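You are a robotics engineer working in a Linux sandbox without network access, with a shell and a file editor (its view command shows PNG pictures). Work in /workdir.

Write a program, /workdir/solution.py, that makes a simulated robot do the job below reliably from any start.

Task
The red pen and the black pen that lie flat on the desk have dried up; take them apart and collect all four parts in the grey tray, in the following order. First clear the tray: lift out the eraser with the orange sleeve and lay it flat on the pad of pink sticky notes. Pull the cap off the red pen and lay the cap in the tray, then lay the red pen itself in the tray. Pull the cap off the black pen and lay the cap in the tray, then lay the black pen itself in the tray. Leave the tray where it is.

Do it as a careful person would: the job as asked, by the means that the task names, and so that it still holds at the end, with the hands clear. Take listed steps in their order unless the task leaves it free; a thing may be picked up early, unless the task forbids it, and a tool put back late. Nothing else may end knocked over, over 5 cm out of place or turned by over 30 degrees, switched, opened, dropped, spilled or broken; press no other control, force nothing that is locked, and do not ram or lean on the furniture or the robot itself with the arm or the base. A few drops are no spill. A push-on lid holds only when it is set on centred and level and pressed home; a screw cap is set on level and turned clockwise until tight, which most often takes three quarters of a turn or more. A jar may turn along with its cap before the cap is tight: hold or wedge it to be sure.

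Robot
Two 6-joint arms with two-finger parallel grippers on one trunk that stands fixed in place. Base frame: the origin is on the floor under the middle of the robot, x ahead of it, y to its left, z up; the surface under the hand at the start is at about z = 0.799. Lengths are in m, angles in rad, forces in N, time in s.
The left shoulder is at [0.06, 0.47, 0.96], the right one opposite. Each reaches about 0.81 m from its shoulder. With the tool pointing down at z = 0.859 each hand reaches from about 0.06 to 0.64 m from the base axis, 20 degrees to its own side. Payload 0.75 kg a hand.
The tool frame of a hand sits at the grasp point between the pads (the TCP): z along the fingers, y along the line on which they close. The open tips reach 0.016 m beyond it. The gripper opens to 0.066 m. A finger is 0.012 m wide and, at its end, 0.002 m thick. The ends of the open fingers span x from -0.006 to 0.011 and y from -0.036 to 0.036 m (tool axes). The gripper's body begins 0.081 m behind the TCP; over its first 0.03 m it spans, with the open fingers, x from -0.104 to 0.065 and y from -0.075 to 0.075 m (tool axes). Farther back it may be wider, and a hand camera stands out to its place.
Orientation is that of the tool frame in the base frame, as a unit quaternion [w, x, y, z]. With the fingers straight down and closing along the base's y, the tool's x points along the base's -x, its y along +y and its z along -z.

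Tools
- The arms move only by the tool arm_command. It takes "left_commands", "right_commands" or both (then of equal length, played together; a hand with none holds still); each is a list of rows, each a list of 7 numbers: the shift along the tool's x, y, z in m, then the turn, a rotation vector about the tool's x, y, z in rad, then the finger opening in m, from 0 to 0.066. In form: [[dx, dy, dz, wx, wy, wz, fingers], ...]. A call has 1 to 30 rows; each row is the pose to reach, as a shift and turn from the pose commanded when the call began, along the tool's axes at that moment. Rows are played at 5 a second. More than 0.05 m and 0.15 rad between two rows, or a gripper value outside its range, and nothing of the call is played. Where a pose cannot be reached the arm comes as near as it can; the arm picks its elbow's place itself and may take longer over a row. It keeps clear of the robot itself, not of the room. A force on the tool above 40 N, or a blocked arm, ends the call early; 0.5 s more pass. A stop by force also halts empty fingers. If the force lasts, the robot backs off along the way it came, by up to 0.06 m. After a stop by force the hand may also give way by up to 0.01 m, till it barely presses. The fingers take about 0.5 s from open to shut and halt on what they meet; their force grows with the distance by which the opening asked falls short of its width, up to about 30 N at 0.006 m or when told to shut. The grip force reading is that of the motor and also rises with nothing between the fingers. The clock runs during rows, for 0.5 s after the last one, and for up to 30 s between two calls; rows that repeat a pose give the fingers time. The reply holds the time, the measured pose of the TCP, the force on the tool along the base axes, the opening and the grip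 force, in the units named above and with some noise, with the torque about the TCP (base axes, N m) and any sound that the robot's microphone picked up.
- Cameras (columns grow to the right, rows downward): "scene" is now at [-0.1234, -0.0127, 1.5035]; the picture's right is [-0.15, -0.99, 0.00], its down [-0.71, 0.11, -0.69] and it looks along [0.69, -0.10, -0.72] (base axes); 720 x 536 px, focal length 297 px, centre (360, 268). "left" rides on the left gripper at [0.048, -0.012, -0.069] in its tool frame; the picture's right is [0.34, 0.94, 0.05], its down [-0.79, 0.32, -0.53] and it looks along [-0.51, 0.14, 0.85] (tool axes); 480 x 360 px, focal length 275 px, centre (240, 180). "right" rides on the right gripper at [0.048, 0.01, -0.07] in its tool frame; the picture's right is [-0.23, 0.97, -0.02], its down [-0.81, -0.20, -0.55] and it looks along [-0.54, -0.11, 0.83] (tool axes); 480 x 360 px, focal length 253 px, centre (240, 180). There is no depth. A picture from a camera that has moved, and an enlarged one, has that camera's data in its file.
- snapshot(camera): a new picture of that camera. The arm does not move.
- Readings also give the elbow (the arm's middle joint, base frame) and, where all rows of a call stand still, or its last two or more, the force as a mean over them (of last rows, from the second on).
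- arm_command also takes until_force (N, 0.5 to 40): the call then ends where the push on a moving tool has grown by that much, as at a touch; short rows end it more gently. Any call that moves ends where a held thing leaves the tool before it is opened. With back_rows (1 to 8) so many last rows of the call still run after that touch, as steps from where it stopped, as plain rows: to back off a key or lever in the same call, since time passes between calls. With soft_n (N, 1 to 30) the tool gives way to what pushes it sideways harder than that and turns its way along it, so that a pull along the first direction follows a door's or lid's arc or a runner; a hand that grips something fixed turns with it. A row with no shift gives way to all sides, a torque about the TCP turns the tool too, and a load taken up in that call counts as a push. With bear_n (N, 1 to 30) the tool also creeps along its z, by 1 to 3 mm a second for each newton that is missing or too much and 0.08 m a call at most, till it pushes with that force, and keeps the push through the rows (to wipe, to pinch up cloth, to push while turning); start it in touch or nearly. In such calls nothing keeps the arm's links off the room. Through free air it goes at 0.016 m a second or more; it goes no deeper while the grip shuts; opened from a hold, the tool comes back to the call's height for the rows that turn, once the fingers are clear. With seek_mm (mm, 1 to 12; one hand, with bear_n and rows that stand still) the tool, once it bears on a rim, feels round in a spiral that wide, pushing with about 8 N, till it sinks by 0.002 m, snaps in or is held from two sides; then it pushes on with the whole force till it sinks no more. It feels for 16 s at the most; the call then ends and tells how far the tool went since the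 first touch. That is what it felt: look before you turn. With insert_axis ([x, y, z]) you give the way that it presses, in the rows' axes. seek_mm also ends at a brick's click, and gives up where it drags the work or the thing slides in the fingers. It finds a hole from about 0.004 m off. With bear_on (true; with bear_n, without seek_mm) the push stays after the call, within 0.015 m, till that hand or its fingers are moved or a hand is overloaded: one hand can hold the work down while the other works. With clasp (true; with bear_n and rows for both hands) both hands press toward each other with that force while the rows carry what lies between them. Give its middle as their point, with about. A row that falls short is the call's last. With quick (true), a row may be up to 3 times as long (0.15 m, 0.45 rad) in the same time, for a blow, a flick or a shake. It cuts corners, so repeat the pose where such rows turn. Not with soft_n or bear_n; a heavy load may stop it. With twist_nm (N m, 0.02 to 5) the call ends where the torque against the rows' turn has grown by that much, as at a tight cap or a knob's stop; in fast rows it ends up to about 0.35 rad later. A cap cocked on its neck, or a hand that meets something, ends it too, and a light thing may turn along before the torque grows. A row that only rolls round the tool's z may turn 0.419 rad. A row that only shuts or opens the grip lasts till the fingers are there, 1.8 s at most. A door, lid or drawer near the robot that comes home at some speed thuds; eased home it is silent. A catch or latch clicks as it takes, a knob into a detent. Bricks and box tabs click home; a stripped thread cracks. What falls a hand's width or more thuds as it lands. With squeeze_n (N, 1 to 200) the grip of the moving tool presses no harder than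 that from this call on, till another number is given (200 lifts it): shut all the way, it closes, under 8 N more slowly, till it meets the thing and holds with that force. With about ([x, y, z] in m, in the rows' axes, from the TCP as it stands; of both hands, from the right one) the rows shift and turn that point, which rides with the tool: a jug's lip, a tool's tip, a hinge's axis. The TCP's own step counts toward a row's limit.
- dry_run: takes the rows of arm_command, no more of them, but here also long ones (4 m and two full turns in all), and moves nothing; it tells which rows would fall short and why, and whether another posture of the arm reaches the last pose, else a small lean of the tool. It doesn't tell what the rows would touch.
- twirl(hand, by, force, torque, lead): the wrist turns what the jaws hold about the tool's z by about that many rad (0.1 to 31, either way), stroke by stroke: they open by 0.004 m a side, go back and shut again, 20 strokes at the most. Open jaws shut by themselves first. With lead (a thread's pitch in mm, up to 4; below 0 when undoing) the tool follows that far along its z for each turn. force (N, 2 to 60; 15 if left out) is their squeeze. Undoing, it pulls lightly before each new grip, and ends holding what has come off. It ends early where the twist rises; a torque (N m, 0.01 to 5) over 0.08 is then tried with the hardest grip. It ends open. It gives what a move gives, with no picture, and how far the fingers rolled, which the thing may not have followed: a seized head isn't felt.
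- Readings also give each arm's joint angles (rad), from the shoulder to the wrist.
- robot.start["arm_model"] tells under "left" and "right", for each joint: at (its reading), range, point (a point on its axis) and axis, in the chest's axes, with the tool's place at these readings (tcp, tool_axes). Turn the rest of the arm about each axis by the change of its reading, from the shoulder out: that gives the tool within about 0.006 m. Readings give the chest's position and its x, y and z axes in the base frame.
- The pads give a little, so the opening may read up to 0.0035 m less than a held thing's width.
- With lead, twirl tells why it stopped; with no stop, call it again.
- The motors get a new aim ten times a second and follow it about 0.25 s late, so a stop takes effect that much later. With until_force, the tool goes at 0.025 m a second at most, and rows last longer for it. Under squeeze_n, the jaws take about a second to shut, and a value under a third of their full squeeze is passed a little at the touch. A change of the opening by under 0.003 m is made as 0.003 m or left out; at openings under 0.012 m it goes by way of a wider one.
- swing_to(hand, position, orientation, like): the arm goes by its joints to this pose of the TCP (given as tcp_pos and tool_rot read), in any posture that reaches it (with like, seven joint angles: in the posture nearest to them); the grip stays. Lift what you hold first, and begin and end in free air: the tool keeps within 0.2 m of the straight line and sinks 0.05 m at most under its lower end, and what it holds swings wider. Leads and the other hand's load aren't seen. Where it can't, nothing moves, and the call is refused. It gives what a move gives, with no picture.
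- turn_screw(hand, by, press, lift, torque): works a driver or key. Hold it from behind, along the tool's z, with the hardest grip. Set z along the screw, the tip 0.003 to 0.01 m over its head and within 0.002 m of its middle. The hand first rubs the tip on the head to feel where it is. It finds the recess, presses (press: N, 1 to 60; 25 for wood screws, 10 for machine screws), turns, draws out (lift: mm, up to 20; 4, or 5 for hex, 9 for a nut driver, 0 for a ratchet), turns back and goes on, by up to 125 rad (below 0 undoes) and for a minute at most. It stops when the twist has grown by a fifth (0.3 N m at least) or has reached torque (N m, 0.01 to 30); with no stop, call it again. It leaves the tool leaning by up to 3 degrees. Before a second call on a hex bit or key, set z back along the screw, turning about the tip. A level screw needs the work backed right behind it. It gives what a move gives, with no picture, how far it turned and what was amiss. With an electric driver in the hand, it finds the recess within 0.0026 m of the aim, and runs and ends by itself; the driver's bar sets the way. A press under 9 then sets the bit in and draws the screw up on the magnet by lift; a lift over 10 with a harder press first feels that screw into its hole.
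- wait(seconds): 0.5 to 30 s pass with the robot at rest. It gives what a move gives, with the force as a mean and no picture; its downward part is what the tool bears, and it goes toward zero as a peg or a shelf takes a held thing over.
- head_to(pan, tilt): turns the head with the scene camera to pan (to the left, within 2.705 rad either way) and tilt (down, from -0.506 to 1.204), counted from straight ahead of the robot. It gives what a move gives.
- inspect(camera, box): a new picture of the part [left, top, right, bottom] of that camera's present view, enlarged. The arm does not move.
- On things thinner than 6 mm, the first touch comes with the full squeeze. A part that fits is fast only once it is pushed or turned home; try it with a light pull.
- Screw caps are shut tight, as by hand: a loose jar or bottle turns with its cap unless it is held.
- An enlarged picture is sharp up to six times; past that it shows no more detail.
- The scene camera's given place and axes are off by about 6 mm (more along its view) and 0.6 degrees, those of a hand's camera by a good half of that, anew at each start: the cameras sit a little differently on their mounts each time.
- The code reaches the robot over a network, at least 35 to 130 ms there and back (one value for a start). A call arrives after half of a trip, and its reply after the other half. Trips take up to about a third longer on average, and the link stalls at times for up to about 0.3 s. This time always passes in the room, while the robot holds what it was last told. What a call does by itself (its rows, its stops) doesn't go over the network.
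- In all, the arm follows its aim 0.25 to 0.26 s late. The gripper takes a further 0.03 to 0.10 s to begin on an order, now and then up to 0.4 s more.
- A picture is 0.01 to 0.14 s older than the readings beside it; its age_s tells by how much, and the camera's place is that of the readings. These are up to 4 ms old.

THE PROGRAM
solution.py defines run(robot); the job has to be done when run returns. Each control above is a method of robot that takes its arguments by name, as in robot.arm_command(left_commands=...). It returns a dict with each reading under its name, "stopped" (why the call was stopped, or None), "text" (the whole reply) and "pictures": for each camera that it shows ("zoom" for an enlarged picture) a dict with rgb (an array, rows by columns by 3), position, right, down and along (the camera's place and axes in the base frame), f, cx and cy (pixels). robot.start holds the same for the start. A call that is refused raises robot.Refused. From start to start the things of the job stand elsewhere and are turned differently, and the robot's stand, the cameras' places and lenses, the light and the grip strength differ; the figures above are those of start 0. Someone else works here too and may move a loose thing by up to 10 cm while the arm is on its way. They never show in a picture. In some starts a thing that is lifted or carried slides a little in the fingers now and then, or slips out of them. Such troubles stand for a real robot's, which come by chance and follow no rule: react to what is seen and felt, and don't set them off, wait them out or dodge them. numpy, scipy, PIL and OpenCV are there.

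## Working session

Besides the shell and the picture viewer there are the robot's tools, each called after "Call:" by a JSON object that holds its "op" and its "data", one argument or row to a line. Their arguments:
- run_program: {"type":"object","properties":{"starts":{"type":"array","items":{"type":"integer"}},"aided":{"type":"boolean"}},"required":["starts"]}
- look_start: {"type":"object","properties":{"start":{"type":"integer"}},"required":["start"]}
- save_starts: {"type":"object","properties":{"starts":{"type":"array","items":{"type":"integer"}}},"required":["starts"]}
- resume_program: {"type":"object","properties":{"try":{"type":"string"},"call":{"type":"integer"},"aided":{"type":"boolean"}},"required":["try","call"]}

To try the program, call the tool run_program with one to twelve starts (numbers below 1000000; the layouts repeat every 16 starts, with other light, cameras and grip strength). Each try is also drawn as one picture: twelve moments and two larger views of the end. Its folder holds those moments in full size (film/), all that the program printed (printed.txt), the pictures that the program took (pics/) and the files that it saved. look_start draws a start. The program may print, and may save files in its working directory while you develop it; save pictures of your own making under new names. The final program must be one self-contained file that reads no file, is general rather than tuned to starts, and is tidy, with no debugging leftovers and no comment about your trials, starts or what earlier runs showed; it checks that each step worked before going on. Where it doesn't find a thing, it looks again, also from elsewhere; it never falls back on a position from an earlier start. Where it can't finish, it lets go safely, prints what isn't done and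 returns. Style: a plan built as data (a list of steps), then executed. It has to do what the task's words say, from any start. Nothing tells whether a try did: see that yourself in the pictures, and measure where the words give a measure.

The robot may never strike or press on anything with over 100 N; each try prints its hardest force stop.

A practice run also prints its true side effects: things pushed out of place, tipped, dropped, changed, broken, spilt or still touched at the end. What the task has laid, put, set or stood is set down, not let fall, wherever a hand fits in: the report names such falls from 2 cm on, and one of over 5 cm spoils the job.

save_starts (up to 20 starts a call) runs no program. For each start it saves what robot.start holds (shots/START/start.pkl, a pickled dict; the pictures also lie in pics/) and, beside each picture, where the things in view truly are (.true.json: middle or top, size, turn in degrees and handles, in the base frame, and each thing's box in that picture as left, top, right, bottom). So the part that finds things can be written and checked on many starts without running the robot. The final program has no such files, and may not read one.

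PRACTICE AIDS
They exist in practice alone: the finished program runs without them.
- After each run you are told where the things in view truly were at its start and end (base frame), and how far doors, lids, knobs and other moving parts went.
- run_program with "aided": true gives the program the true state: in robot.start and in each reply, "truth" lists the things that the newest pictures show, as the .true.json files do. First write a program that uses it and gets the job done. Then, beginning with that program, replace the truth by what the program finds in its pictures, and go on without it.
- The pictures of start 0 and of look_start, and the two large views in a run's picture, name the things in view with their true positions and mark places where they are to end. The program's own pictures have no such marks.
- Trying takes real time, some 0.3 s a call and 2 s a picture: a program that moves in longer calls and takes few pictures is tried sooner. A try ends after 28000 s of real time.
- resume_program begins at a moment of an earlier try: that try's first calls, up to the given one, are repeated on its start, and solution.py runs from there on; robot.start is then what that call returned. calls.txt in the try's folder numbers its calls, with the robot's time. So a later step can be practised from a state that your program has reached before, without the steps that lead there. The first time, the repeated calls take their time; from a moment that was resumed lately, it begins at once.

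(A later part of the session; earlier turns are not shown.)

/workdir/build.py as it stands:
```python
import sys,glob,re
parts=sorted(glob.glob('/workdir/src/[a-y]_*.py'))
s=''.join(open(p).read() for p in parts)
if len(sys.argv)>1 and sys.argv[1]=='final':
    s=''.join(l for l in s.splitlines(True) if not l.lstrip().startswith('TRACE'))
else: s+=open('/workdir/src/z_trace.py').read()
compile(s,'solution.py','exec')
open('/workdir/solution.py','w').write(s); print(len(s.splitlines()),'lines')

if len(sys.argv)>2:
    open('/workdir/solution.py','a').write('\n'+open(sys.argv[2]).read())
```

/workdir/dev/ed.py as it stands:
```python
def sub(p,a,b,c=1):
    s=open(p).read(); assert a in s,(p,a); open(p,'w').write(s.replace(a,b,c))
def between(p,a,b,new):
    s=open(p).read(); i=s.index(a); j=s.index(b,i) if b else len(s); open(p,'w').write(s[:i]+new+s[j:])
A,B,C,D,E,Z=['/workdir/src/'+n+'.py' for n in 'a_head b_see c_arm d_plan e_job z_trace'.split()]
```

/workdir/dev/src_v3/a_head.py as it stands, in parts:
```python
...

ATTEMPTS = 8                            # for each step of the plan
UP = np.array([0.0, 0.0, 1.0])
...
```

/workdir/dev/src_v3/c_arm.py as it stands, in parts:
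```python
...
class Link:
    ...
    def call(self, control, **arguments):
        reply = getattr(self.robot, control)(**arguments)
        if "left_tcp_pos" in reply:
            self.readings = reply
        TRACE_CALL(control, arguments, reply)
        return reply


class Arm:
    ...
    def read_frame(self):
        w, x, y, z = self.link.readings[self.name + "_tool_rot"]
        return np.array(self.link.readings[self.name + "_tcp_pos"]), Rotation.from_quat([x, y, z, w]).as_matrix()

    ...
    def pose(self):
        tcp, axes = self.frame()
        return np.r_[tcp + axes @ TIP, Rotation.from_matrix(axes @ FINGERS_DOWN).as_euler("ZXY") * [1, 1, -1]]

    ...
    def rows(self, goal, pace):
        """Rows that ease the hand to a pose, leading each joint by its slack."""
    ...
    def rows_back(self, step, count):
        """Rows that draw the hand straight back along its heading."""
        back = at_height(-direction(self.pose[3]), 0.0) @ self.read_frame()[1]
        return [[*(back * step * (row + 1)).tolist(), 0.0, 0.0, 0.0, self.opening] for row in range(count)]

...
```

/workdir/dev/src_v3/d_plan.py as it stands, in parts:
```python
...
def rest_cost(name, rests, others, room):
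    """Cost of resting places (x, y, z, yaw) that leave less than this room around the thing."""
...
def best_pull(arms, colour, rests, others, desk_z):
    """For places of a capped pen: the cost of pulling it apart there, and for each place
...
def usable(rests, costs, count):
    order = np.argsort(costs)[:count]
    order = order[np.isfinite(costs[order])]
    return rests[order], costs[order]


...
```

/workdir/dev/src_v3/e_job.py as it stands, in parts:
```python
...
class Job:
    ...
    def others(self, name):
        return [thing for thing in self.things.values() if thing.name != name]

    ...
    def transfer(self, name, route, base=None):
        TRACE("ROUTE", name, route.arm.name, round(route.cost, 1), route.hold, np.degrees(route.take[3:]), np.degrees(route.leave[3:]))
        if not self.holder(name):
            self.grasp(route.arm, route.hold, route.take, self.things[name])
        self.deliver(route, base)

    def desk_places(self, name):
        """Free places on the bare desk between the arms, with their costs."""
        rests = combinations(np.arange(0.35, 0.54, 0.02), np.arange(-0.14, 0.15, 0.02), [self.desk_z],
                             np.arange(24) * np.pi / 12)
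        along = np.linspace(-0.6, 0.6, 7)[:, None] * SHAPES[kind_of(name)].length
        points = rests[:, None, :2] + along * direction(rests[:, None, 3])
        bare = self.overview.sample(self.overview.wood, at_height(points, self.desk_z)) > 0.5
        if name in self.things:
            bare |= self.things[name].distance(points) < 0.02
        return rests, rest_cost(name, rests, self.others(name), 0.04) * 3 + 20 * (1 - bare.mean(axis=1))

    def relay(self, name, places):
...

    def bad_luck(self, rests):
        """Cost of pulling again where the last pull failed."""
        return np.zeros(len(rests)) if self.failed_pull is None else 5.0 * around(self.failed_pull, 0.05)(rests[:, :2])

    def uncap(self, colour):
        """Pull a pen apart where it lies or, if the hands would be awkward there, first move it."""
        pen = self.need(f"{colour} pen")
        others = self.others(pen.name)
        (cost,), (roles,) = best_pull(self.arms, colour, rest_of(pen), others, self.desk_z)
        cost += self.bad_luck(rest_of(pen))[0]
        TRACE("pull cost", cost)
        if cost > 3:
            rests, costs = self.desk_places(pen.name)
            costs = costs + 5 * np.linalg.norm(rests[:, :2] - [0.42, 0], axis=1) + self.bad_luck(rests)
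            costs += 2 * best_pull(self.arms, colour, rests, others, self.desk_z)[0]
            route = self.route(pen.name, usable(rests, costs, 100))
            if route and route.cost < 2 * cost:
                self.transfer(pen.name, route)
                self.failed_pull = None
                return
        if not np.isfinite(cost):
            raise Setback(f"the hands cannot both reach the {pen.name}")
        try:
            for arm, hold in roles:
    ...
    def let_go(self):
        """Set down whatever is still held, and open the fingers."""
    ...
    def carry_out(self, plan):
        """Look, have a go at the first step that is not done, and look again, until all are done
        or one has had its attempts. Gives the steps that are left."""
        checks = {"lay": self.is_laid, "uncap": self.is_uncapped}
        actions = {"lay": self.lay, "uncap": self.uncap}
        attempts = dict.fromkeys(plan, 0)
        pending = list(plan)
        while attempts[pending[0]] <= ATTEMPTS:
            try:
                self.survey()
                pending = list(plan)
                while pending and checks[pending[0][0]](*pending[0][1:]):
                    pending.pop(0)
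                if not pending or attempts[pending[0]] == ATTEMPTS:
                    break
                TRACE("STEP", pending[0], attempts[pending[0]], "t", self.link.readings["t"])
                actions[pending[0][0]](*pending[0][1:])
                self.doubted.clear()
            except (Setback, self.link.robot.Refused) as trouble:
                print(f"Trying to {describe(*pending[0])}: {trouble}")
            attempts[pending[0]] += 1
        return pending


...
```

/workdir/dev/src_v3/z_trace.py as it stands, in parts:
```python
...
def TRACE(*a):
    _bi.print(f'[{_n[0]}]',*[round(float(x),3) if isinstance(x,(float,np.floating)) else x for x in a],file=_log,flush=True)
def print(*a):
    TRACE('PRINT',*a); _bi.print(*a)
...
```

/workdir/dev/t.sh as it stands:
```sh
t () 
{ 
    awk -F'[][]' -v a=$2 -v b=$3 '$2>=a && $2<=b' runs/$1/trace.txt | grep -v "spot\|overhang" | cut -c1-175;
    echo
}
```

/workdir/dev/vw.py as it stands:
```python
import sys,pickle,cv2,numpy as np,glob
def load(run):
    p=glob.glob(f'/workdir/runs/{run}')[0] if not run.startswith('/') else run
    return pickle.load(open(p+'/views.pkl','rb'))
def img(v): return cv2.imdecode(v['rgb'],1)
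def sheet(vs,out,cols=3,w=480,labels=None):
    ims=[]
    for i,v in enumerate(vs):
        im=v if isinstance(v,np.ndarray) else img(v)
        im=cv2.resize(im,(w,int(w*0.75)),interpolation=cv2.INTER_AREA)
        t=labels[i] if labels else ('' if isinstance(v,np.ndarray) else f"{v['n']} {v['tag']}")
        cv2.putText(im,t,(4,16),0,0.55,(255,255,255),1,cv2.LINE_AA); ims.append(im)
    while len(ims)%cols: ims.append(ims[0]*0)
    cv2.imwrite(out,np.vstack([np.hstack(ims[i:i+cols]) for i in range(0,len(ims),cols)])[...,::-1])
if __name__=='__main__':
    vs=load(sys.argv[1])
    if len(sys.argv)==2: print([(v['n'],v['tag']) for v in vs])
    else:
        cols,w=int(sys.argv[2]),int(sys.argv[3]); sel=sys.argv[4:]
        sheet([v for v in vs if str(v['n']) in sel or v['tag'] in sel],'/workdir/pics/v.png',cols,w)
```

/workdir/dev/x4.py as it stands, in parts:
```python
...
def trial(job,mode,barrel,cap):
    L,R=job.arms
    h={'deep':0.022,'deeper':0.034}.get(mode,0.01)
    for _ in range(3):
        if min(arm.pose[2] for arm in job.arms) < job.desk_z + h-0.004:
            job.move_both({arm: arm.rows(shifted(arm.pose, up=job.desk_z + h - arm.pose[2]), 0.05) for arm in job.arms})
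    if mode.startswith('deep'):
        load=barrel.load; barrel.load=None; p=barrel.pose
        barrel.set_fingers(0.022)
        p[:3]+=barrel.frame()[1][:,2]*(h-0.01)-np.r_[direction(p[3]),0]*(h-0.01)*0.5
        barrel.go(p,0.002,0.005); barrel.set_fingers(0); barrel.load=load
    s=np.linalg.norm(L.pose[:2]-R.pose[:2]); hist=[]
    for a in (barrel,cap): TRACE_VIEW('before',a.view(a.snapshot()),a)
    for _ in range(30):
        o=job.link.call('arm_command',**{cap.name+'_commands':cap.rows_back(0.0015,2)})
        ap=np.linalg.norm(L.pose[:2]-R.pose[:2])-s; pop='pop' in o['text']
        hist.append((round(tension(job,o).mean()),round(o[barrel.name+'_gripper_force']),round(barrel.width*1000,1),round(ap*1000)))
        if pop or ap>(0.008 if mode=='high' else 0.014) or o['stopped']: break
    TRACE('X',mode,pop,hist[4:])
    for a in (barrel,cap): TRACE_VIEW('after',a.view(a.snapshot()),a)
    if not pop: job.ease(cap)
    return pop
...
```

Call:
{"op": "run_program", "data": {
  "starts": [18],
  "aided": true
}}

```text
start 18: the program ran to its end; ended at 720 s after 673 calls; force stops 0; side effects: the hand isn't clear of pen black; picture: runs/025_start18/film.png
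truly, at the start (base frame, m): eraser middle [0.608, -0.045, 0.818], turned -19.0 degrees; pink sticky notes middle [0.434, 0.116, 0.813], turned -80.0 degrees; red pen middle [0.484, -0.108, 0.814], turned -12.0 degrees; grey stamp tray middle [0.608, -0.045, 0.819], turned -19.0 degrees; grey stamp tray top [0.608, -0.045, 0.812], turned -19.0 degrees; black pen middle [0.413, -0.099, 0.814], turned -9.0 degrees; black pen cap middle [0.405, -0.15, 0.815], turned -9.0 degrees; red pen cap middle [0.473, -0.159, 0.815], turned -12.0 degrees; stamped sheet middle [0.611, -0.363, 0.809], its own corners [[0.518, -0.254, 0.811], [0.505, -0.466, 0.809], [0.709, -0.476, 0.812], [0.717, -0.261, 0.809]], 100% lying open; blank white sheet middle [0.606, 0.31, 0.809], its own corners [[0.529, 0.413, 0.811], [0.536, 0.203, 0.812], [0.684, 0.208, 0.809], [0.676, 0.418, 0.809]], 100% lying open
truly, at the end (base frame, m): eraser middle [0.608, -0.045, 0.818], turned -19.0 degrees; pink sticky notes middle [0.434, 0.116, 0.813], turned -80.0 degrees; red pen middle [0.484, -0.108, 0.814], turned -12.0 degrees; grey stamp tray middle [0.608, -0.045, 0.819], turned -19.0 degrees; grey stamp tray top [0.608, -0.045, 0.812], turned -19.0 degrees; black pen middle [0.404, -0.04, 0.813], turned 0.0 degrees; black pen cap middle [0.405, -0.092, 0.814], turned 0.0 degrees; red pen cap middle [0.473, -0.159, 0.815], turned -12.0 degrees; stamped sheet middle [0.611, -0.363, 0.809], its own corners [[0.518, -0.254, 0.811], [0.505, -0.466, 0.809], [0.709, -0.476, 0.812], [0.717, -0.261, 0.809]], 100% lying open; blank white sheet middle [0.606, 0.31, 0.809], its own corners [[0.529, 0.413, 0.811], [0.536, 0.203, 0.812], [0.684, 0.208, 0.809], [0.676, 0.418, 0.809]], 100% lying open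; red ink pad lid middle [0.769, 0.25, 0.82], turned to -0.0 degrees (shut 0.0, open 178.0); red ink pad middle [0.77, 0.25, 0.813], turned -40.0 degrees
truly, parts that move: violet ink pad lid turns from 0 (shut) to 178 (open) degrees: -0 at the start, -0 to -0 on the way, -0 at the end; red ink pad lid turns from 0 (shut) to 178 (open) degrees: -0 at the start, -0 to -0 on the way, -0 at the end
```

```bash
cd /workdir && grep -h "\] X " runs/025*/trace.txt | tr -d ',' | cut -c1-500; python3 - <<'E'
import sys; sys.path.insert(0,'dev')
from vw import *
vs=[v for v in load('025*') if v['tag'] in('before','after')]
ims=[np.clip((img(v)[70:310,80:400]/255.)**0.55*255,0,255).astype(np.uint8) for v in vs]
order=[4*k+j for k in range(len(vs)//4) for j in (0,2)]
sheet([ims[i] for i in order],'pics/v.png',4,340,[f"{vs[i]['n']} {vs[i]['tag']}" for i in order])
E
```

```text
[79] X ---- 9 200
[101] X plain False [(5 18 6.7 0) (5 18 6.7 0) (7 18 6.7 0) (8 18 6.7 0) (9 18 6.7 0) (12 18 6.7 0) (13 18 6.7 0) (13 18 6.7 0) (14 18 6.7 2) (15 18 6.7 4) (16 18 6.7 7) (14 18 6.7 10) (15 18 6.7 12) (16 18 6.7 14) (17 17 6.7 16)]
[161] X ---- 9 200
[183] X deep False [(3 10 5.5 0) (5 9 5.5 1) (7 10 5.5 1) (7 9 5.2 2) (9 10 5.2 3) (10 9 5.2 3) (9 9 5.2 7) (8 8 4.9 11) (8 8 4.9 14) (8 8 4.9 17)]
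[243] X ---- 9 200
[264] X deeper False [(3 10 2.9 0) (5 10 2.9 0) (7 10 2.9 0) (9 10 2.9 0) (10 11 2.9 2) (8 9 2.6 8) (8 8 2.6 11) (8 8 2.6 14) (8 8 2.3 17)]
[267] X the black barrel slipped out of the left hand
[356] X ---- 9 200
[374] X high False [(4 14 6.7 -1) (5 14 6.7 0) (7 14 6.7 0) (8 14 6.7 0) (10 14 6.7 0) (11 14 6.7 0) (13 14 6.7 0) (14 14 7.0 1) (14 14 7.2 4) (14 15 7.0 5) (14 14 7.0 9)]
[433] X ---- 9 200
[458] X deep False [(5 18 6.7 0) (5 18 6.7 0) (7 18 6.7 0) (8 18 6.7 0) (9 18 6.7 0) (11 18 6.7 1) (11 18 6.7 3) (11 18 6.7 6) (11 19 6.7 9) (12 18 6.7 12) (12 18 6.7 15)]
[521] X ---- 9 200
[539] X plain False [(5 10 7.0 0) (6 10 7.0 0) (6 11 7.0 0) (8 11 7.0 0) (10 10 7.0 0) (10 11 7.2 2) (9 10 7.0 5) (10 11 7.2 7) (9 11 7.0 11) (9 10 7.2 14)]
[634] X ---- 9 200
[653] X steep False [(5 13 7.0 0) (7 13 7.0 0) (9 13 7.0 0) (10 13 7.0 0) (12 13 7.0 0) (13 14 7.0 0) (13 15 7.0 3) (13 14 7.0 6) (12 14 7.2 9) (14 14 7.0 11) (14 14 7.0 14) (13 14 7.0 16)]
```

View /workdir/pics/v.png

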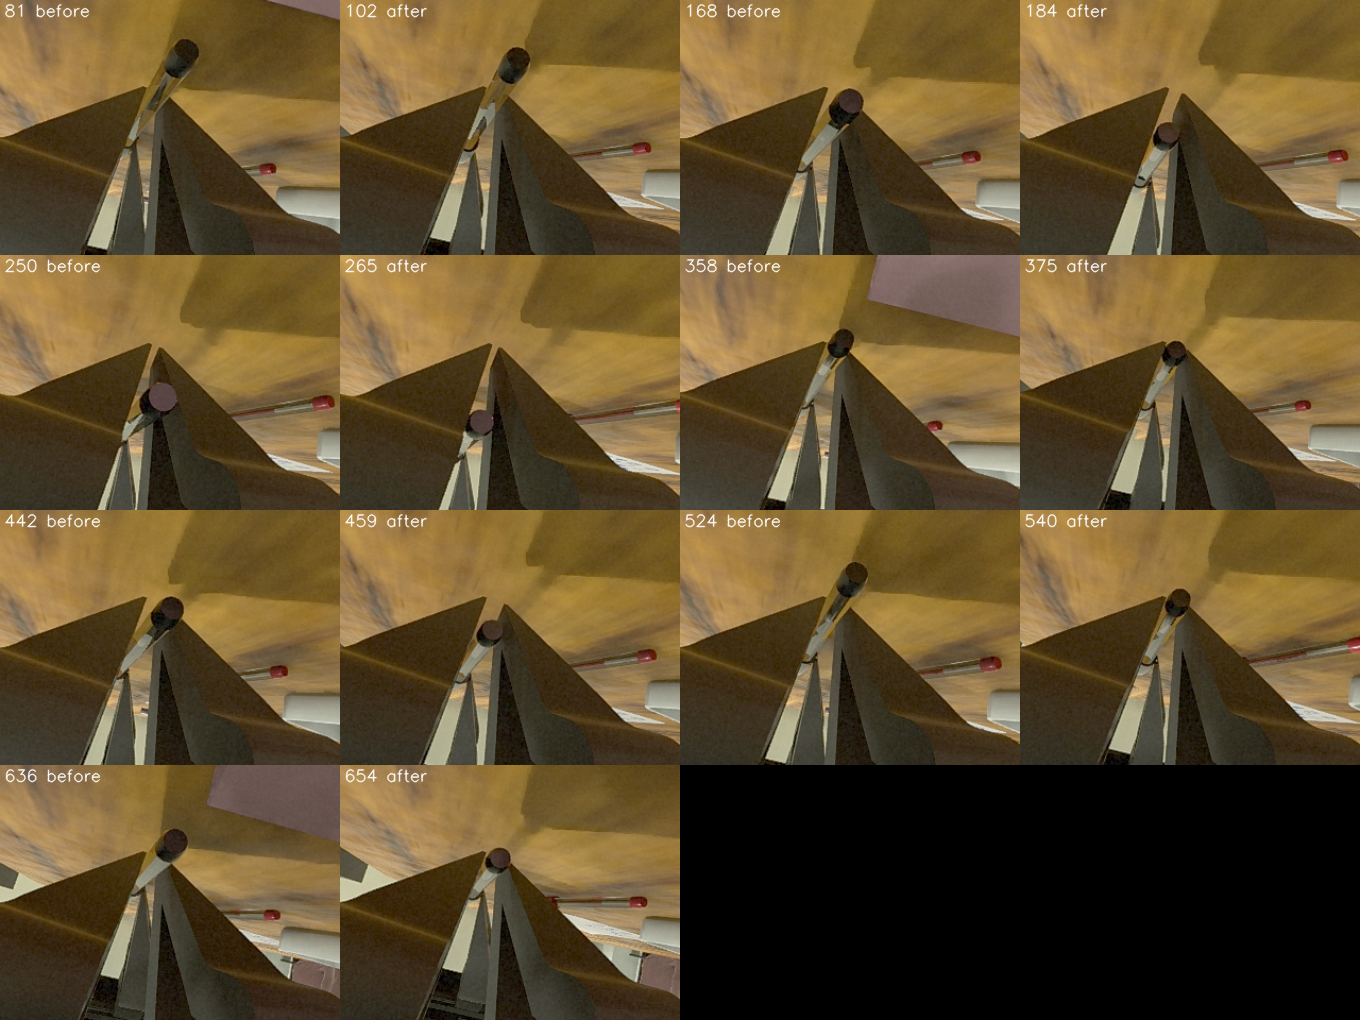

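```bash
cd /workdir && python3 - <<'E'
import sys,pickle; sys.path.insert(0,'dev')
from vw import *
vs=[v for v in load('025*') if v['tag'] in('before','after')]
ims=[np.clip((img(v)[110:230,160:320]/255.)**0.5*255,0,255).astype(np.uint8) for v in vs]
order=[4*k+j for k in (0,3,4,6) for j in (1,3)]
sheet([ims[i] for i in order],'pics/v.png',4,340,[f"{vs[i]['n']} {vs[i]['tag']}" for i in order])
L=pickle.load(open('runs/025_start18/log.pkl','rb'))
for a,b in ((80,102),(441,459),(357,375)):
    print([ (round(o['right_gripper_force']),round(o['right_width']*1000,1)) for c,k,o in L[a:b] if 'left_width' in o and c=='arm_command'])
E
```

```text
[(24, 11.6), (24, 11.6), (24, 11.6), (24, 11.6), (24, 11.6), (24, 11.6), (24, 11.6), (24, 11.6), (24, 11.6), (24, 11.6), (24, 11.6), (24, 11.6), (24, 11.6), (24, 11.6), (24, 11.6), (24, 11.6), (24, 11.6), (25, 11.3), (25, 11.3), (24, 11.3)]
[(24, 11.9), (24, 11.9), (24, 11.9), (24, 11.9), (24, 11.6), (24, 11.6), (24, 11.6), (25, 11.6), (24, 11.6), (24, 11.6), (24, 11.6), (24, 11.6), (24, 11.6), (25, 11.6), (24, 11.6), (24, 11.6)]
[(24, 11.9), (24, 11.9), (24, 11.9), (24, 11.9), (24, 11.9), (23, 11.9), (24, 11.9), (24, 11.9), (24, 11.9), (24, 11.9), (24, 11.9), (24, 11.9), (24, 11.9), (24, 11.9), (24, 11.9), (24, 11.9)]
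```

View /workdir/pics/v.png

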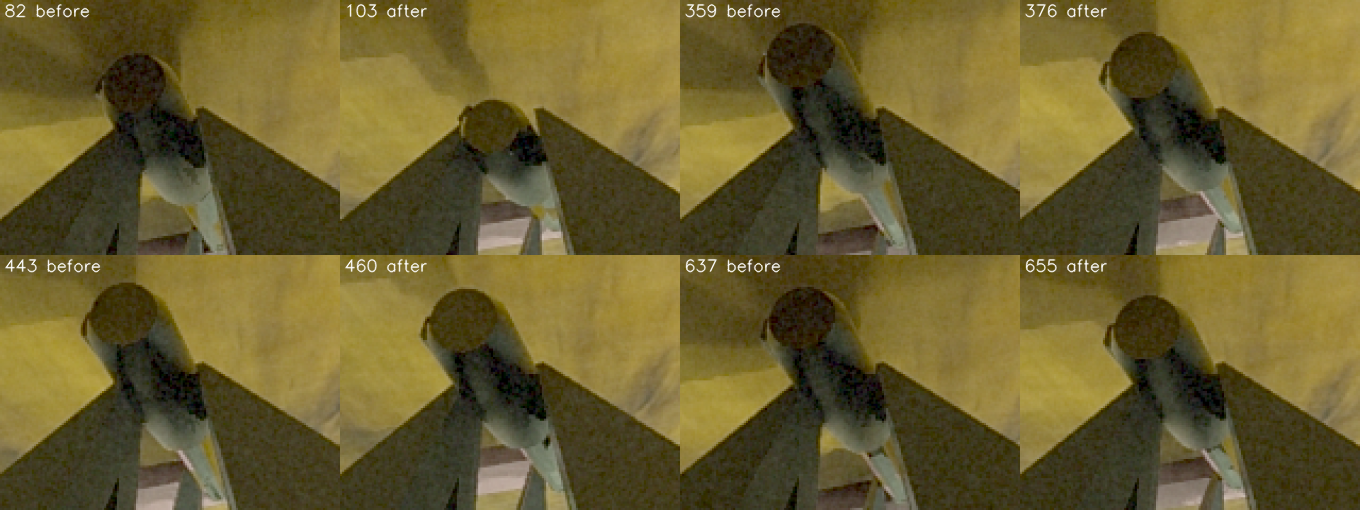

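```bash
cd /workdir && python3 - <<'E'
s=open('dev/x4.py').read()
s=s.replace(s.splitlines()[0],"TRIALS=[('wedge',10,10),('plain',10,10),('wedge',10,10),('plain',13,13),('wedge',13,13),('wedge',16,16),('wedge',200,200)]")
s=s.replace("""        o=job.link.call('arm_command',**{cap.name+'_commands':cap.rows_back(0.0015,2)})
""","""        rows={cap:np.array(cap.rows_back(0.0015,2)),barrel:np.array(barrel.rows_back(0,2))}
        if mode=='wedge':
            for a in rows: rows[a][:,3:6]=np.outer([1,2],a.read_frame()[1].T@UP*-a.side*0.003)
        o=job.link.call('arm_command',**{a.name+'_commands':rows[a].tolist() for a in rows})
""")
s=s.replace("round(barrel.width*1000,1),","round(barrel.width*1000,1),round(o[cap.name+'_gripper_force']),round(cap.width*1000,1),")
s=s.replace("hist[4:]","hist[6:],np.degrees([L.pose[3],R.pose[3]])")
open('dev/x5.py','w').write(s)
E
python3 build.py exp dev/x5.py
```

```text
1433 lines
```

Call:
{"op": "run_program", "data": {
  "starts": [18],
  "aided": true
}}

```text
start 18: the program ran to its end; ended at 626 s after 593 calls; force stops 0; side effects: the hand isn't clear of pen black/cap; picture: runs/026_start18/film.png
truly, at the start (base frame, m): eraser middle [0.608, -0.045, 0.818], turned -19.0 degrees; pink sticky notes middle [0.434, 0.116, 0.813], turned -80.0 degrees; red pen middle [0.484, -0.108, 0.814], turned -12.0 degrees; grey stamp tray middle [0.608, -0.045, 0.819], turned -19.0 degrees; grey stamp tray top [0.608, -0.045, 0.812], turned -19.0 degrees; black pen middle [0.413, -0.099, 0.814], turned -9.0 degrees; black pen cap middle [0.405, -0.15, 0.815], turned -9.0 degrees; red pen cap middle [0.473, -0.159, 0.815], turned -12.0 degrees; stamped sheet middle [0.611, -0.363, 0.809], its own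 corners [[0.518, -0.254, 0.811], [0.505, -0.466, 0.809], [0.709, -0.476, 0.812], [0.717, -0.261, 0.809]], 100% lying open; blank white sheet middle [0.606, 0.31, 0.809], its own corners [[0.529, 0.413, 0.811], [0.536, 0.203, 0.812], [0.684, 0.208, 0.809], [0.676, 0.418, 0.809]], 100% lying open
truly, at the end (base frame, m): eraser middle [0.608, -0.045, 0.818], turned -19.0 degrees; pink sticky notes middle [0.434, 0.116, 0.813], turned -80.0 degrees; red pen middle [0.484, -0.108, 0.814], turned -12.0 degrees; grey stamp tray middle [0.608, -0.045, 0.819], turned -19.0 degrees; grey stamp tray top [0.608, -0.045, 0.812], turned -19.0 degrees; black pen middle [0.398, -0.038, 0.813], turned 7.0 degrees; black pen cap middle [0.404, -0.089, 0.815], turned 7.0 degrees; red pen cap middle [0.473, -0.159, 0.815], turned -12.0 degrees; stamped sheet middle [0.611, -0.363, 0.809], its own corners [[0.518, -0.254, 0.811], [0.505, -0.466, 0.809], [0.709, -0.476, 0.812], [0.717, -0.261, 0.809]], 100% lying open; blank white sheet middle [0.606, 0.31, 0.809], its own corners [[0.529, 0.413, 0.811], [0.536, 0.203, 0.812], [0.684, 0.208, 0.809], [0.676, 0.418, 0.809]], 100% lying open; red ink pad lid middle [0.769, 0.25, 0.82], turned to -0.0 degrees (shut 0.0, open 178.0); red ink pad middle [0.77, 0.25, 0.813], turned -40.0 degrees
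truly, parts that move: violet ink pad lid turns from 0 (shut) to 178 (open) degrees: -0 at the start, -0 to -0 on the way, -0 at the end; red ink pad lid turns from 0 (shut) to 178 (open) degrees: -0 at the start, -0 to -0 on the way, -0 at the end
the black barrel slipped out of the left hand
```

```bash
cd /workdir && grep -h "\] X " runs/026*/trace.txt | tr -d ',' | cut -c1-600
```

```text
[79] X ---- 10 10
[94] X wedge False [(6 18 7.0 9 12.8 0) (6 18 7.0 10 12.8 3) (7 17 7.0 10 12.8 6) (6 18 7.2 11 12.8 9) (5 18 7.2 10 12.8 11) (5 18 7.2 10 12.8 15)] [-92.8  95.3]
[151] X ---- 10 10
[166] X plain False [(7 20 6.7 8 12.5 0) (7 20 6.7 9 12.5 3) (6 20 6.7 9 12.5 6) (6 20 6.7 9 12.5 9) (8 20 6.7 9 12.2 11) (6 20 6.7 8 12.5 15)] [-85.4  95.3]
[222] X ---- 10 10
[237] X wedge False [(7 17 6.7 9 12.5 1) (4 18 6.7 10 12.8 3) (6 18 6.7 10 12.8 6) (5 18 7.0 10 12.8 8) (6 18 7.0 11 12.8 12) (6 19 7.0 10 12.8 16)] [-87.9 100. ]
[292] X ---- 13 13
[311] X plain False [(5 20 6.7 11 12.2 0) (8 20 6.7 11 12.2 0) (10 20 6.7 12 12.2 1) (11 20 6.7 12 12.2 1) (10 20 6.7 12 12.2 4) (10 20 6.7 12 12.2 7) (10 20 6.7 12 12.2 10) (10 20 6.7 12 12.2 13) (11 20 6.7 12 12.2 16)] [-81.2 100.3]
[370] X ---- 13 13
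[387] X wedge False [(6 16 7.0 12 12.5 0) (9 17 7.0 12 12.5 0) (9 16 7.0 12 12.5 0) (9 17 7.0 13 12.8 7) (7 16 7.0 12 12.5 10) (8 17 7.2 12 12.5 13) (7 17 7.2 13 12.8 14)] [-83.5 104.6]
[443] X ---- 16 16
[460] X wedge False [(10 20 6.7 13 12.2 0) (9 20 7.0 13 12.2 0) (7 20 7.0 14 12.2 0) (8 20 7.0 13 12.5 4) (11 21 7.0 13 12.2 4) (10 21 7.0 15 12.8 5) (9 21 7.2 15 12.5 11) (8 16 7.5 13 12.2 16)] [-79.9 109.1]
[556] X ---- 200 200
[577] X wedge False [(8 24 6.7 24 11.9 0) (8 24 6.7 24 11.9 0) (11 24 7.0 24 11.9 0) (10 24 7.0 24 11.9 0) (13 24 7.0 24 11.9 0) (15 24 7.0 24 12.2 1) (14 24 7.0 24 12.2 2) (15 24 7.0 24 12.2 5) (15 24 7.2 24 12.2 6) (17 24 7.0 25 12.2 10) (16 25 7.0 24 11.9 13) (15 24 6.7 24 11.9 15)] [-96.3  96.8]
```

```bash
cd /workdir && grep -h "" runs/*/printed.txt | grep -v "^Done\|^\[" | sed 's/red\|black/COL/g; s/left\|right/H/g' | sort | uniq -c | sort -rn | head -30 | cut -c1-170; grep -l "slipped" runs/*/printed.txt; python3 - <<'E'
import json,glob,numpy as np
zs=[]
for f in glob.glob('/workdir/shots/*/pics/*scene.true.json'):
    d=json.load(open(f)); 
    if not zs: print(str(d)[:900])
    t=d if isinstance(d,list) else d.get('things',d)
    e=[x for x in t if x['name'].startswith('eraser')]
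    tr=[x for x in t if 'tray' in x['name']]
    if e and tr: zs.append((e[0]['middle'][2]-tr[0]['middle'][2],*e[0].get('size',[0,0,0])))
zs=np.array(zs); print(len(zs),zs.min(0),zs.max(0))
E
```

```text
     10 Trying to lay the COL barrel in the tray: the COL barrel is no longer where it was
      8 Trying to pull the cap off the COL pen: the fingers came down on something beside the COL pen
      8 Trying to pull the cap off the COL pen: the COL pen is nowhere to be seen
      8 Not done: lay the COL barrel in the tray
      7 Not done: pull the cap off the COL pen
      7 Not done: lay the COL cap in the tray
      6 Trying to pull the cap off the COL pen: the COL pen is no longer where it was
      6 Trying to lay the COL barrel in the tray: no hand can bring the COL barrel to the tray
      5 Trying to pull the cap off the COL pen: the cap did not come off
      4 H_width: 0.0659
      3 the COL cap slipped out of the H hand
      3 Trying to lay the eraser on the pad: the fingers did not close on the eraser
      3 Trying to lay the eraser on the pad: the eraser is no longer where it was
      3 H_gripper_force: 0.0
      2 chest position: [-0.0, -0.0002, 0.9599]
      2 chest axes: [[1.0, 0.0, 0.0], [0.0, 1.0, 0.0], [0.0, 0.0, 1.0]]
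      2 Trying to pull the cap off the COL pen: the COL cap slipped out of the H hand
      2 Trying to lay the COL barrel in the tray: the fingers did not close on the COL barrel
      2 H_tool_rot: [-0.004, -0.001, 1.0, -0.004]
      2 H_joint angles: [0.874, 0.124, 0.0, 1.461, 0.0, 1.567, 0.873]
      2 H_elbow: [0.1219, -0.3959, 1.25]
      2 
      1 the COL barrel slipped out of the H hand
      1 taken
      1 t: 4.0
      1 t: 1.2
      1 shift H [0, 0, 0] pos [0.4514, -0.1177, 0.8213] [-0.203, 0.69, -0.661, -0.215] F [-2.8, -1.4, 0.6] w 0.0123 28.6 t 61.0
      1 shift H [0, 0, 0] pos [0.4446, -0.0227, 0.822] [0.216, 0.657, 0.694, -0.202] F [-0.4, 0.6, -0.3] w 0.0066 28.2 t 59.6
      1 shift H [0, 0, 0] pos [0.4416, 0.0138, 0.8222] [0.218, 0.656, 0.693, -0.205] F [6.6, -6.0, 0.7] w 0.0196 0.1 t 71.8
      1 shift H [0, 0, 0.05] pos [0.4386, 0.0191, 0.8525] [0.201, 0.655, 0.699, -0.204] F [-3.2, 1.3, -9.3] w 0.0196 0.0 t 72.8
runs/008_start1/printed.txt
runs/018_start13/printed.txt
runs/019_start30/printed.txt
runs/026_start18/printed.txt
{'time_s': 0.0, 'things': [{'name': 'eraser', 'centre': [0.586, 0.0, 0.811], 'size': [0.065, 0.023, 0.011], 'yaw': -11.0, 'tilt': 0, 'foot_top_z': [0.805, 0.816], 'box': [450, 231, 467, 251]}, {'name': 'pink sticky notes', 'centre': [0.489, 0.169, 0.807], 'size': [0.081, 0.081, 0.01], 'yaw': -178.0, 'tilt': 0, 'foot_top_z': [0.801, 0.812], 'box': [371, 236, 407, 266]}, {'name': 'red pen', 'centre': [0.446, -0.061, 0.807], 'size': [0.008, 0.008, 0.13], 'yaw': 2.0, 'tilt': 89, 'foot_top_z': [0.801, 0.812], 'box': [447, 279, 486, 290]}, {'name': 'grey stamp tray', 'centre': [0.586, 0.0, 0.812], 'size': [0.1, 0.15, 0.022], 'yaw': -11.0, 'tilt': 0, 'foot_top_z': [0.801, 0.823], 'box': [427, 219, 491, 264]}, {'name': 'grey stamp tray',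 'top': [0.586, 0.0, 0.805], 'size': [0.094, 0.144], 'yaw': -11.0}, {'name': 'black pen', 'centre': [0.377, -0.046, 0.807], 'size': [0.008, 0.008, 0.13], 'yaw': Traceback (most recent call last):
  File "<stdin>", line 9, in <module>
KeyError: 'middle'
```

```bash
cd /workdir && python3 - <<'E'
import json,glob,numpy as np
zs=[]
for f in glob.glob('/workdir/shots/*/pics/*scene.true.json'):
    t=json.load(open(f))['things']
    e=[x for x in t if x['name'].startswith('eraser')]
    tr=[x for x in t if 'tray' in x['name']]
    if e and tr: zs.append((e[0]['tilt'],np.ptp(e[0]['foot_top_z']),*e[0]['size'],*np.subtract(e[0]['centre'],tr[0]['centre'])[:2],*tr[0]['centre'][:2]))
zs=np.array(zs); print(len(zs),zs.min(0),zs.max(0))
E
source dev/t.sh; grep -n slipped runs/019_start30/trace.txt runs/008_start1/trace.txt; n=$(grep slipped runs/019_start30/trace.txt | head -1 | sed 's/\[\([0-9]*\)\].*/\1/'); t 019_start30 $((n-6)) $((n+14))
```

```text
100 [ 0.     0.011  0.058  0.02   0.011  0.     0.     0.561 -0.111] [0.    0.012 0.066 0.024 0.012 0.    0.    0.675 0.131]
runs/019_start30/trace.txt:254:[215] PRINT Trying to lay the red barrel in the tray: the red barrel slipped out of the left hand
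runs/008_start1/trace.txt:108:[97] PRINT Trying to pull the cap off the red pen: the red cap slipped out of the right hand
runs/008_start1/trace.txt:219:[194] PRINT Trying to pull the cap off the red pen: the red cap slipped out of the right hand
runs/008_start1/trace.txt:285:[249] PRINT Trying to pull the cap off the red pen: the red barrel slipped out of the left hand
[210]   move left [559.9  81.7 813.6] [-89.4   0.2  36.8] err [-0.1  0.  -0.4] [-0.1  0.2 -0. ] [7.5, -2.4, 4.3] 0.026
[211]   move left [559.7  81.7 809.2] [-89.5   0.4  36.8] err [-1.8  0.6 -4. ] [-0.2 -0.7 -0.4] [-25.1, 12.2, 3.1] 0.026
[212]   move left [557.9  82.4 801.4] [-89.7  -0.3  36.4] err [ 0.1 -0.2  3.3] [ 0.2 -0.1  0.2] [-4.9, 2.2, 3.7] 0.026
[213] grasped Hold(name='red barrel', along=-0.015, skew=0.0, lean=0.6457718232379019, width=0.007979375750499415) 0.006 26.0 4.347 [-0.4 -0.4  0.5]
[215] NOTE arm_command stopped in row 4 (left hand): the held thing left the tool; the commanded pose is now the measured one []
[215] PRINT Trying to lay the red barrel in the tray: the red barrel slipped out of the left hand
[216]   move left [559.6  81.1 868.4] [-89.6  -0.3  36.5] err [ 0.5 -0.6  2.5] [-0.1  0.3  0.2] [-0.6, 0.6, -9.1] 0.0
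[217]   move left [280.  470.  990.4] [-40.1   0.    0. ] err [-0.  -2.5 21.2] [ 0.1 -0.5  2.6] [11.6, -0.5, 3.4] 0.0
[222] STEP ('lay', 'red barrel', 'tray') 3 t 240.1
[222] ROUTE red barrel left 1.2 Hold(name='red barrel', along=-0.015, skew=0.0, lean=0.6457718232379019, width=0.007961923941918216) [-88.8   0.   37. ] [-48.9   9.   37. ]
[223]   move left [558.1 108.3 868.4] [-88.8   0.   37. ] err [ -7.9   3.8 -24.9] [ 0.2 -0.9 -1.8] [-22.8, 10.3, 1.0] 0.026
[224]   move left [558.1 108.3 868.4] [-88.8   0.   37. ] err [ 0.8 -2.5  1.5] [-0.6  0.4  0.3] [-19.8, 8.2, -2.3] 0.026
[225] align 0.72 [0.4 0.1 0.1] [ 0.2 -0.2  0.2]
[225] still there? red barrel 0.206 0.572
[226]   move left [558.5  88.3 817.4] [-88.8   0.   37. ] err [-1.4  2.7 -3. ] [ 0.1 -0.8 -0.2] [-21.8, 11.7, 4.1] 0.026
[227]   move left [558.5  88.3 817.4] [-88.8   0.   37. ] err [ 1.9 -0.4  1.3] [0.1 0.1 0.2] [-16.3, 7.7, -1.4] 0.026
[228] still there? red barrel 0.066 0.695
[228] PRINT Trying to lay the red barrel in the tray: the red barrel is no longer where it was
[229]   move left [560.3  87.9 868.4] [-88.6   0.1  37.2] err [ -0.4  -1.3 -10.1] [ 0.1 -0.6 -0. ] [-0.3, 1.0, -7.6] 0.026
```

```bash
cd /workdir && PYTHONPATH=dev python3 - <<'E'
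from ed import *
sub(A,"ATTEMPTS = 8                            #","ATTEMPTS = 14                           #")
sub(E,'''        """Free places on the bare desk between the arms, with their costs."""''','''        """Free places on the bare desk, with their costs: midway between the arms is best."""''')
sub(E,'''        return rests, rest_cost(name, rests, self.others(name), 0.04) * 3 + 20 * (1 - bare.mean(axis=1))
''','''        costs = 3 * rest_cost(name, rests, self.others(name), 0.04) + 20 * (1 - bare.mean(axis=1))
        return rests, costs + 5 * np.linalg.norm(rests[:, :2] - [0.42, 0], axis=1)

    def set_aside(self, name):
        """Lay a held thing on the desk."""
        route = self.route(name, usable(*self.desk_places(name), 400))
        if route:
            self.transfer(name, route)
        else:
            self.let_go()
''')
sub(E,"            costs = costs + 5 * np.linalg.norm(rests[:, :2] - [0.42, 0], axis=1) + self.bad_luck(rests)\n            costs += 2 * best_pull(self.arms, colour, rests, others, self.desk_z)[0]\n",
"            costs += self.bad_luck(rests) + 2 * best_pull(self.arms, colour, rests, others, self.desk_z)[0]\n")
sub(E,"bad_luck","retry_cost",9)
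between(E,"                TRACE(\"STEP\"","                self.doubted.clear()",'''                action, *subject = pending[0]
                in_the_way = [arm.load.name for arm in self.arms if arm.load and arm.load.name not in subject]
                TRACE("STEP", pending[0], attempts[pending[0]], "t", self.link.readings["t"], in_the_way)
                if in_the_way:
                    self.set_aside(in_the_way[0])
                else:
                    actions[action](*subject)
''')
E
python3 build.py; python3 - <<'E'
import json,glob,numpy as np
rows=[]
for f in glob.glob('/workdir/shots/*/pics/*scene.true.json'):
    n=int(f.split('/')[3]); t={x['name']:x for x in json.load(open(f))['things'] if 'centre' in x}
    tr=np.array(t['grey stamp tray']['centre'])
    d=min(np.linalg.norm(tr[:2]-[0.06,s*0.47]) for s in(-1,1))
    rows.append((round(d,3),n,t['grey stamp tray']['yaw'],tr[2]))
used={*range(16),17,18,26,28,30,31,32,33,36,38,41,46,50,55,56,57,96}
print([(float(r[0]),r[1],r[1] in used) for r in sorted(rows)[::-1][:20]])
E
```

```text
1446 lines
[(0.707, 92, False), (0.707, 76, False), (0.707, 60, False), (0.707, 44, False), (0.707, 28, True), (0.707, 12, True), (0.705, 99, False), (0.705, 83, False), (0.705, 67, False), (0.705, 51, False), (0.705, 35, False), (0.705, 19, False), (0.705, 3, True), (0.702, 95, False), (0.702, 94, False), (0.702, 79, False), (0.702, 78, False), (0.702, 63, False), (0.702, 62, False), (0.702, 47, False)]
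```

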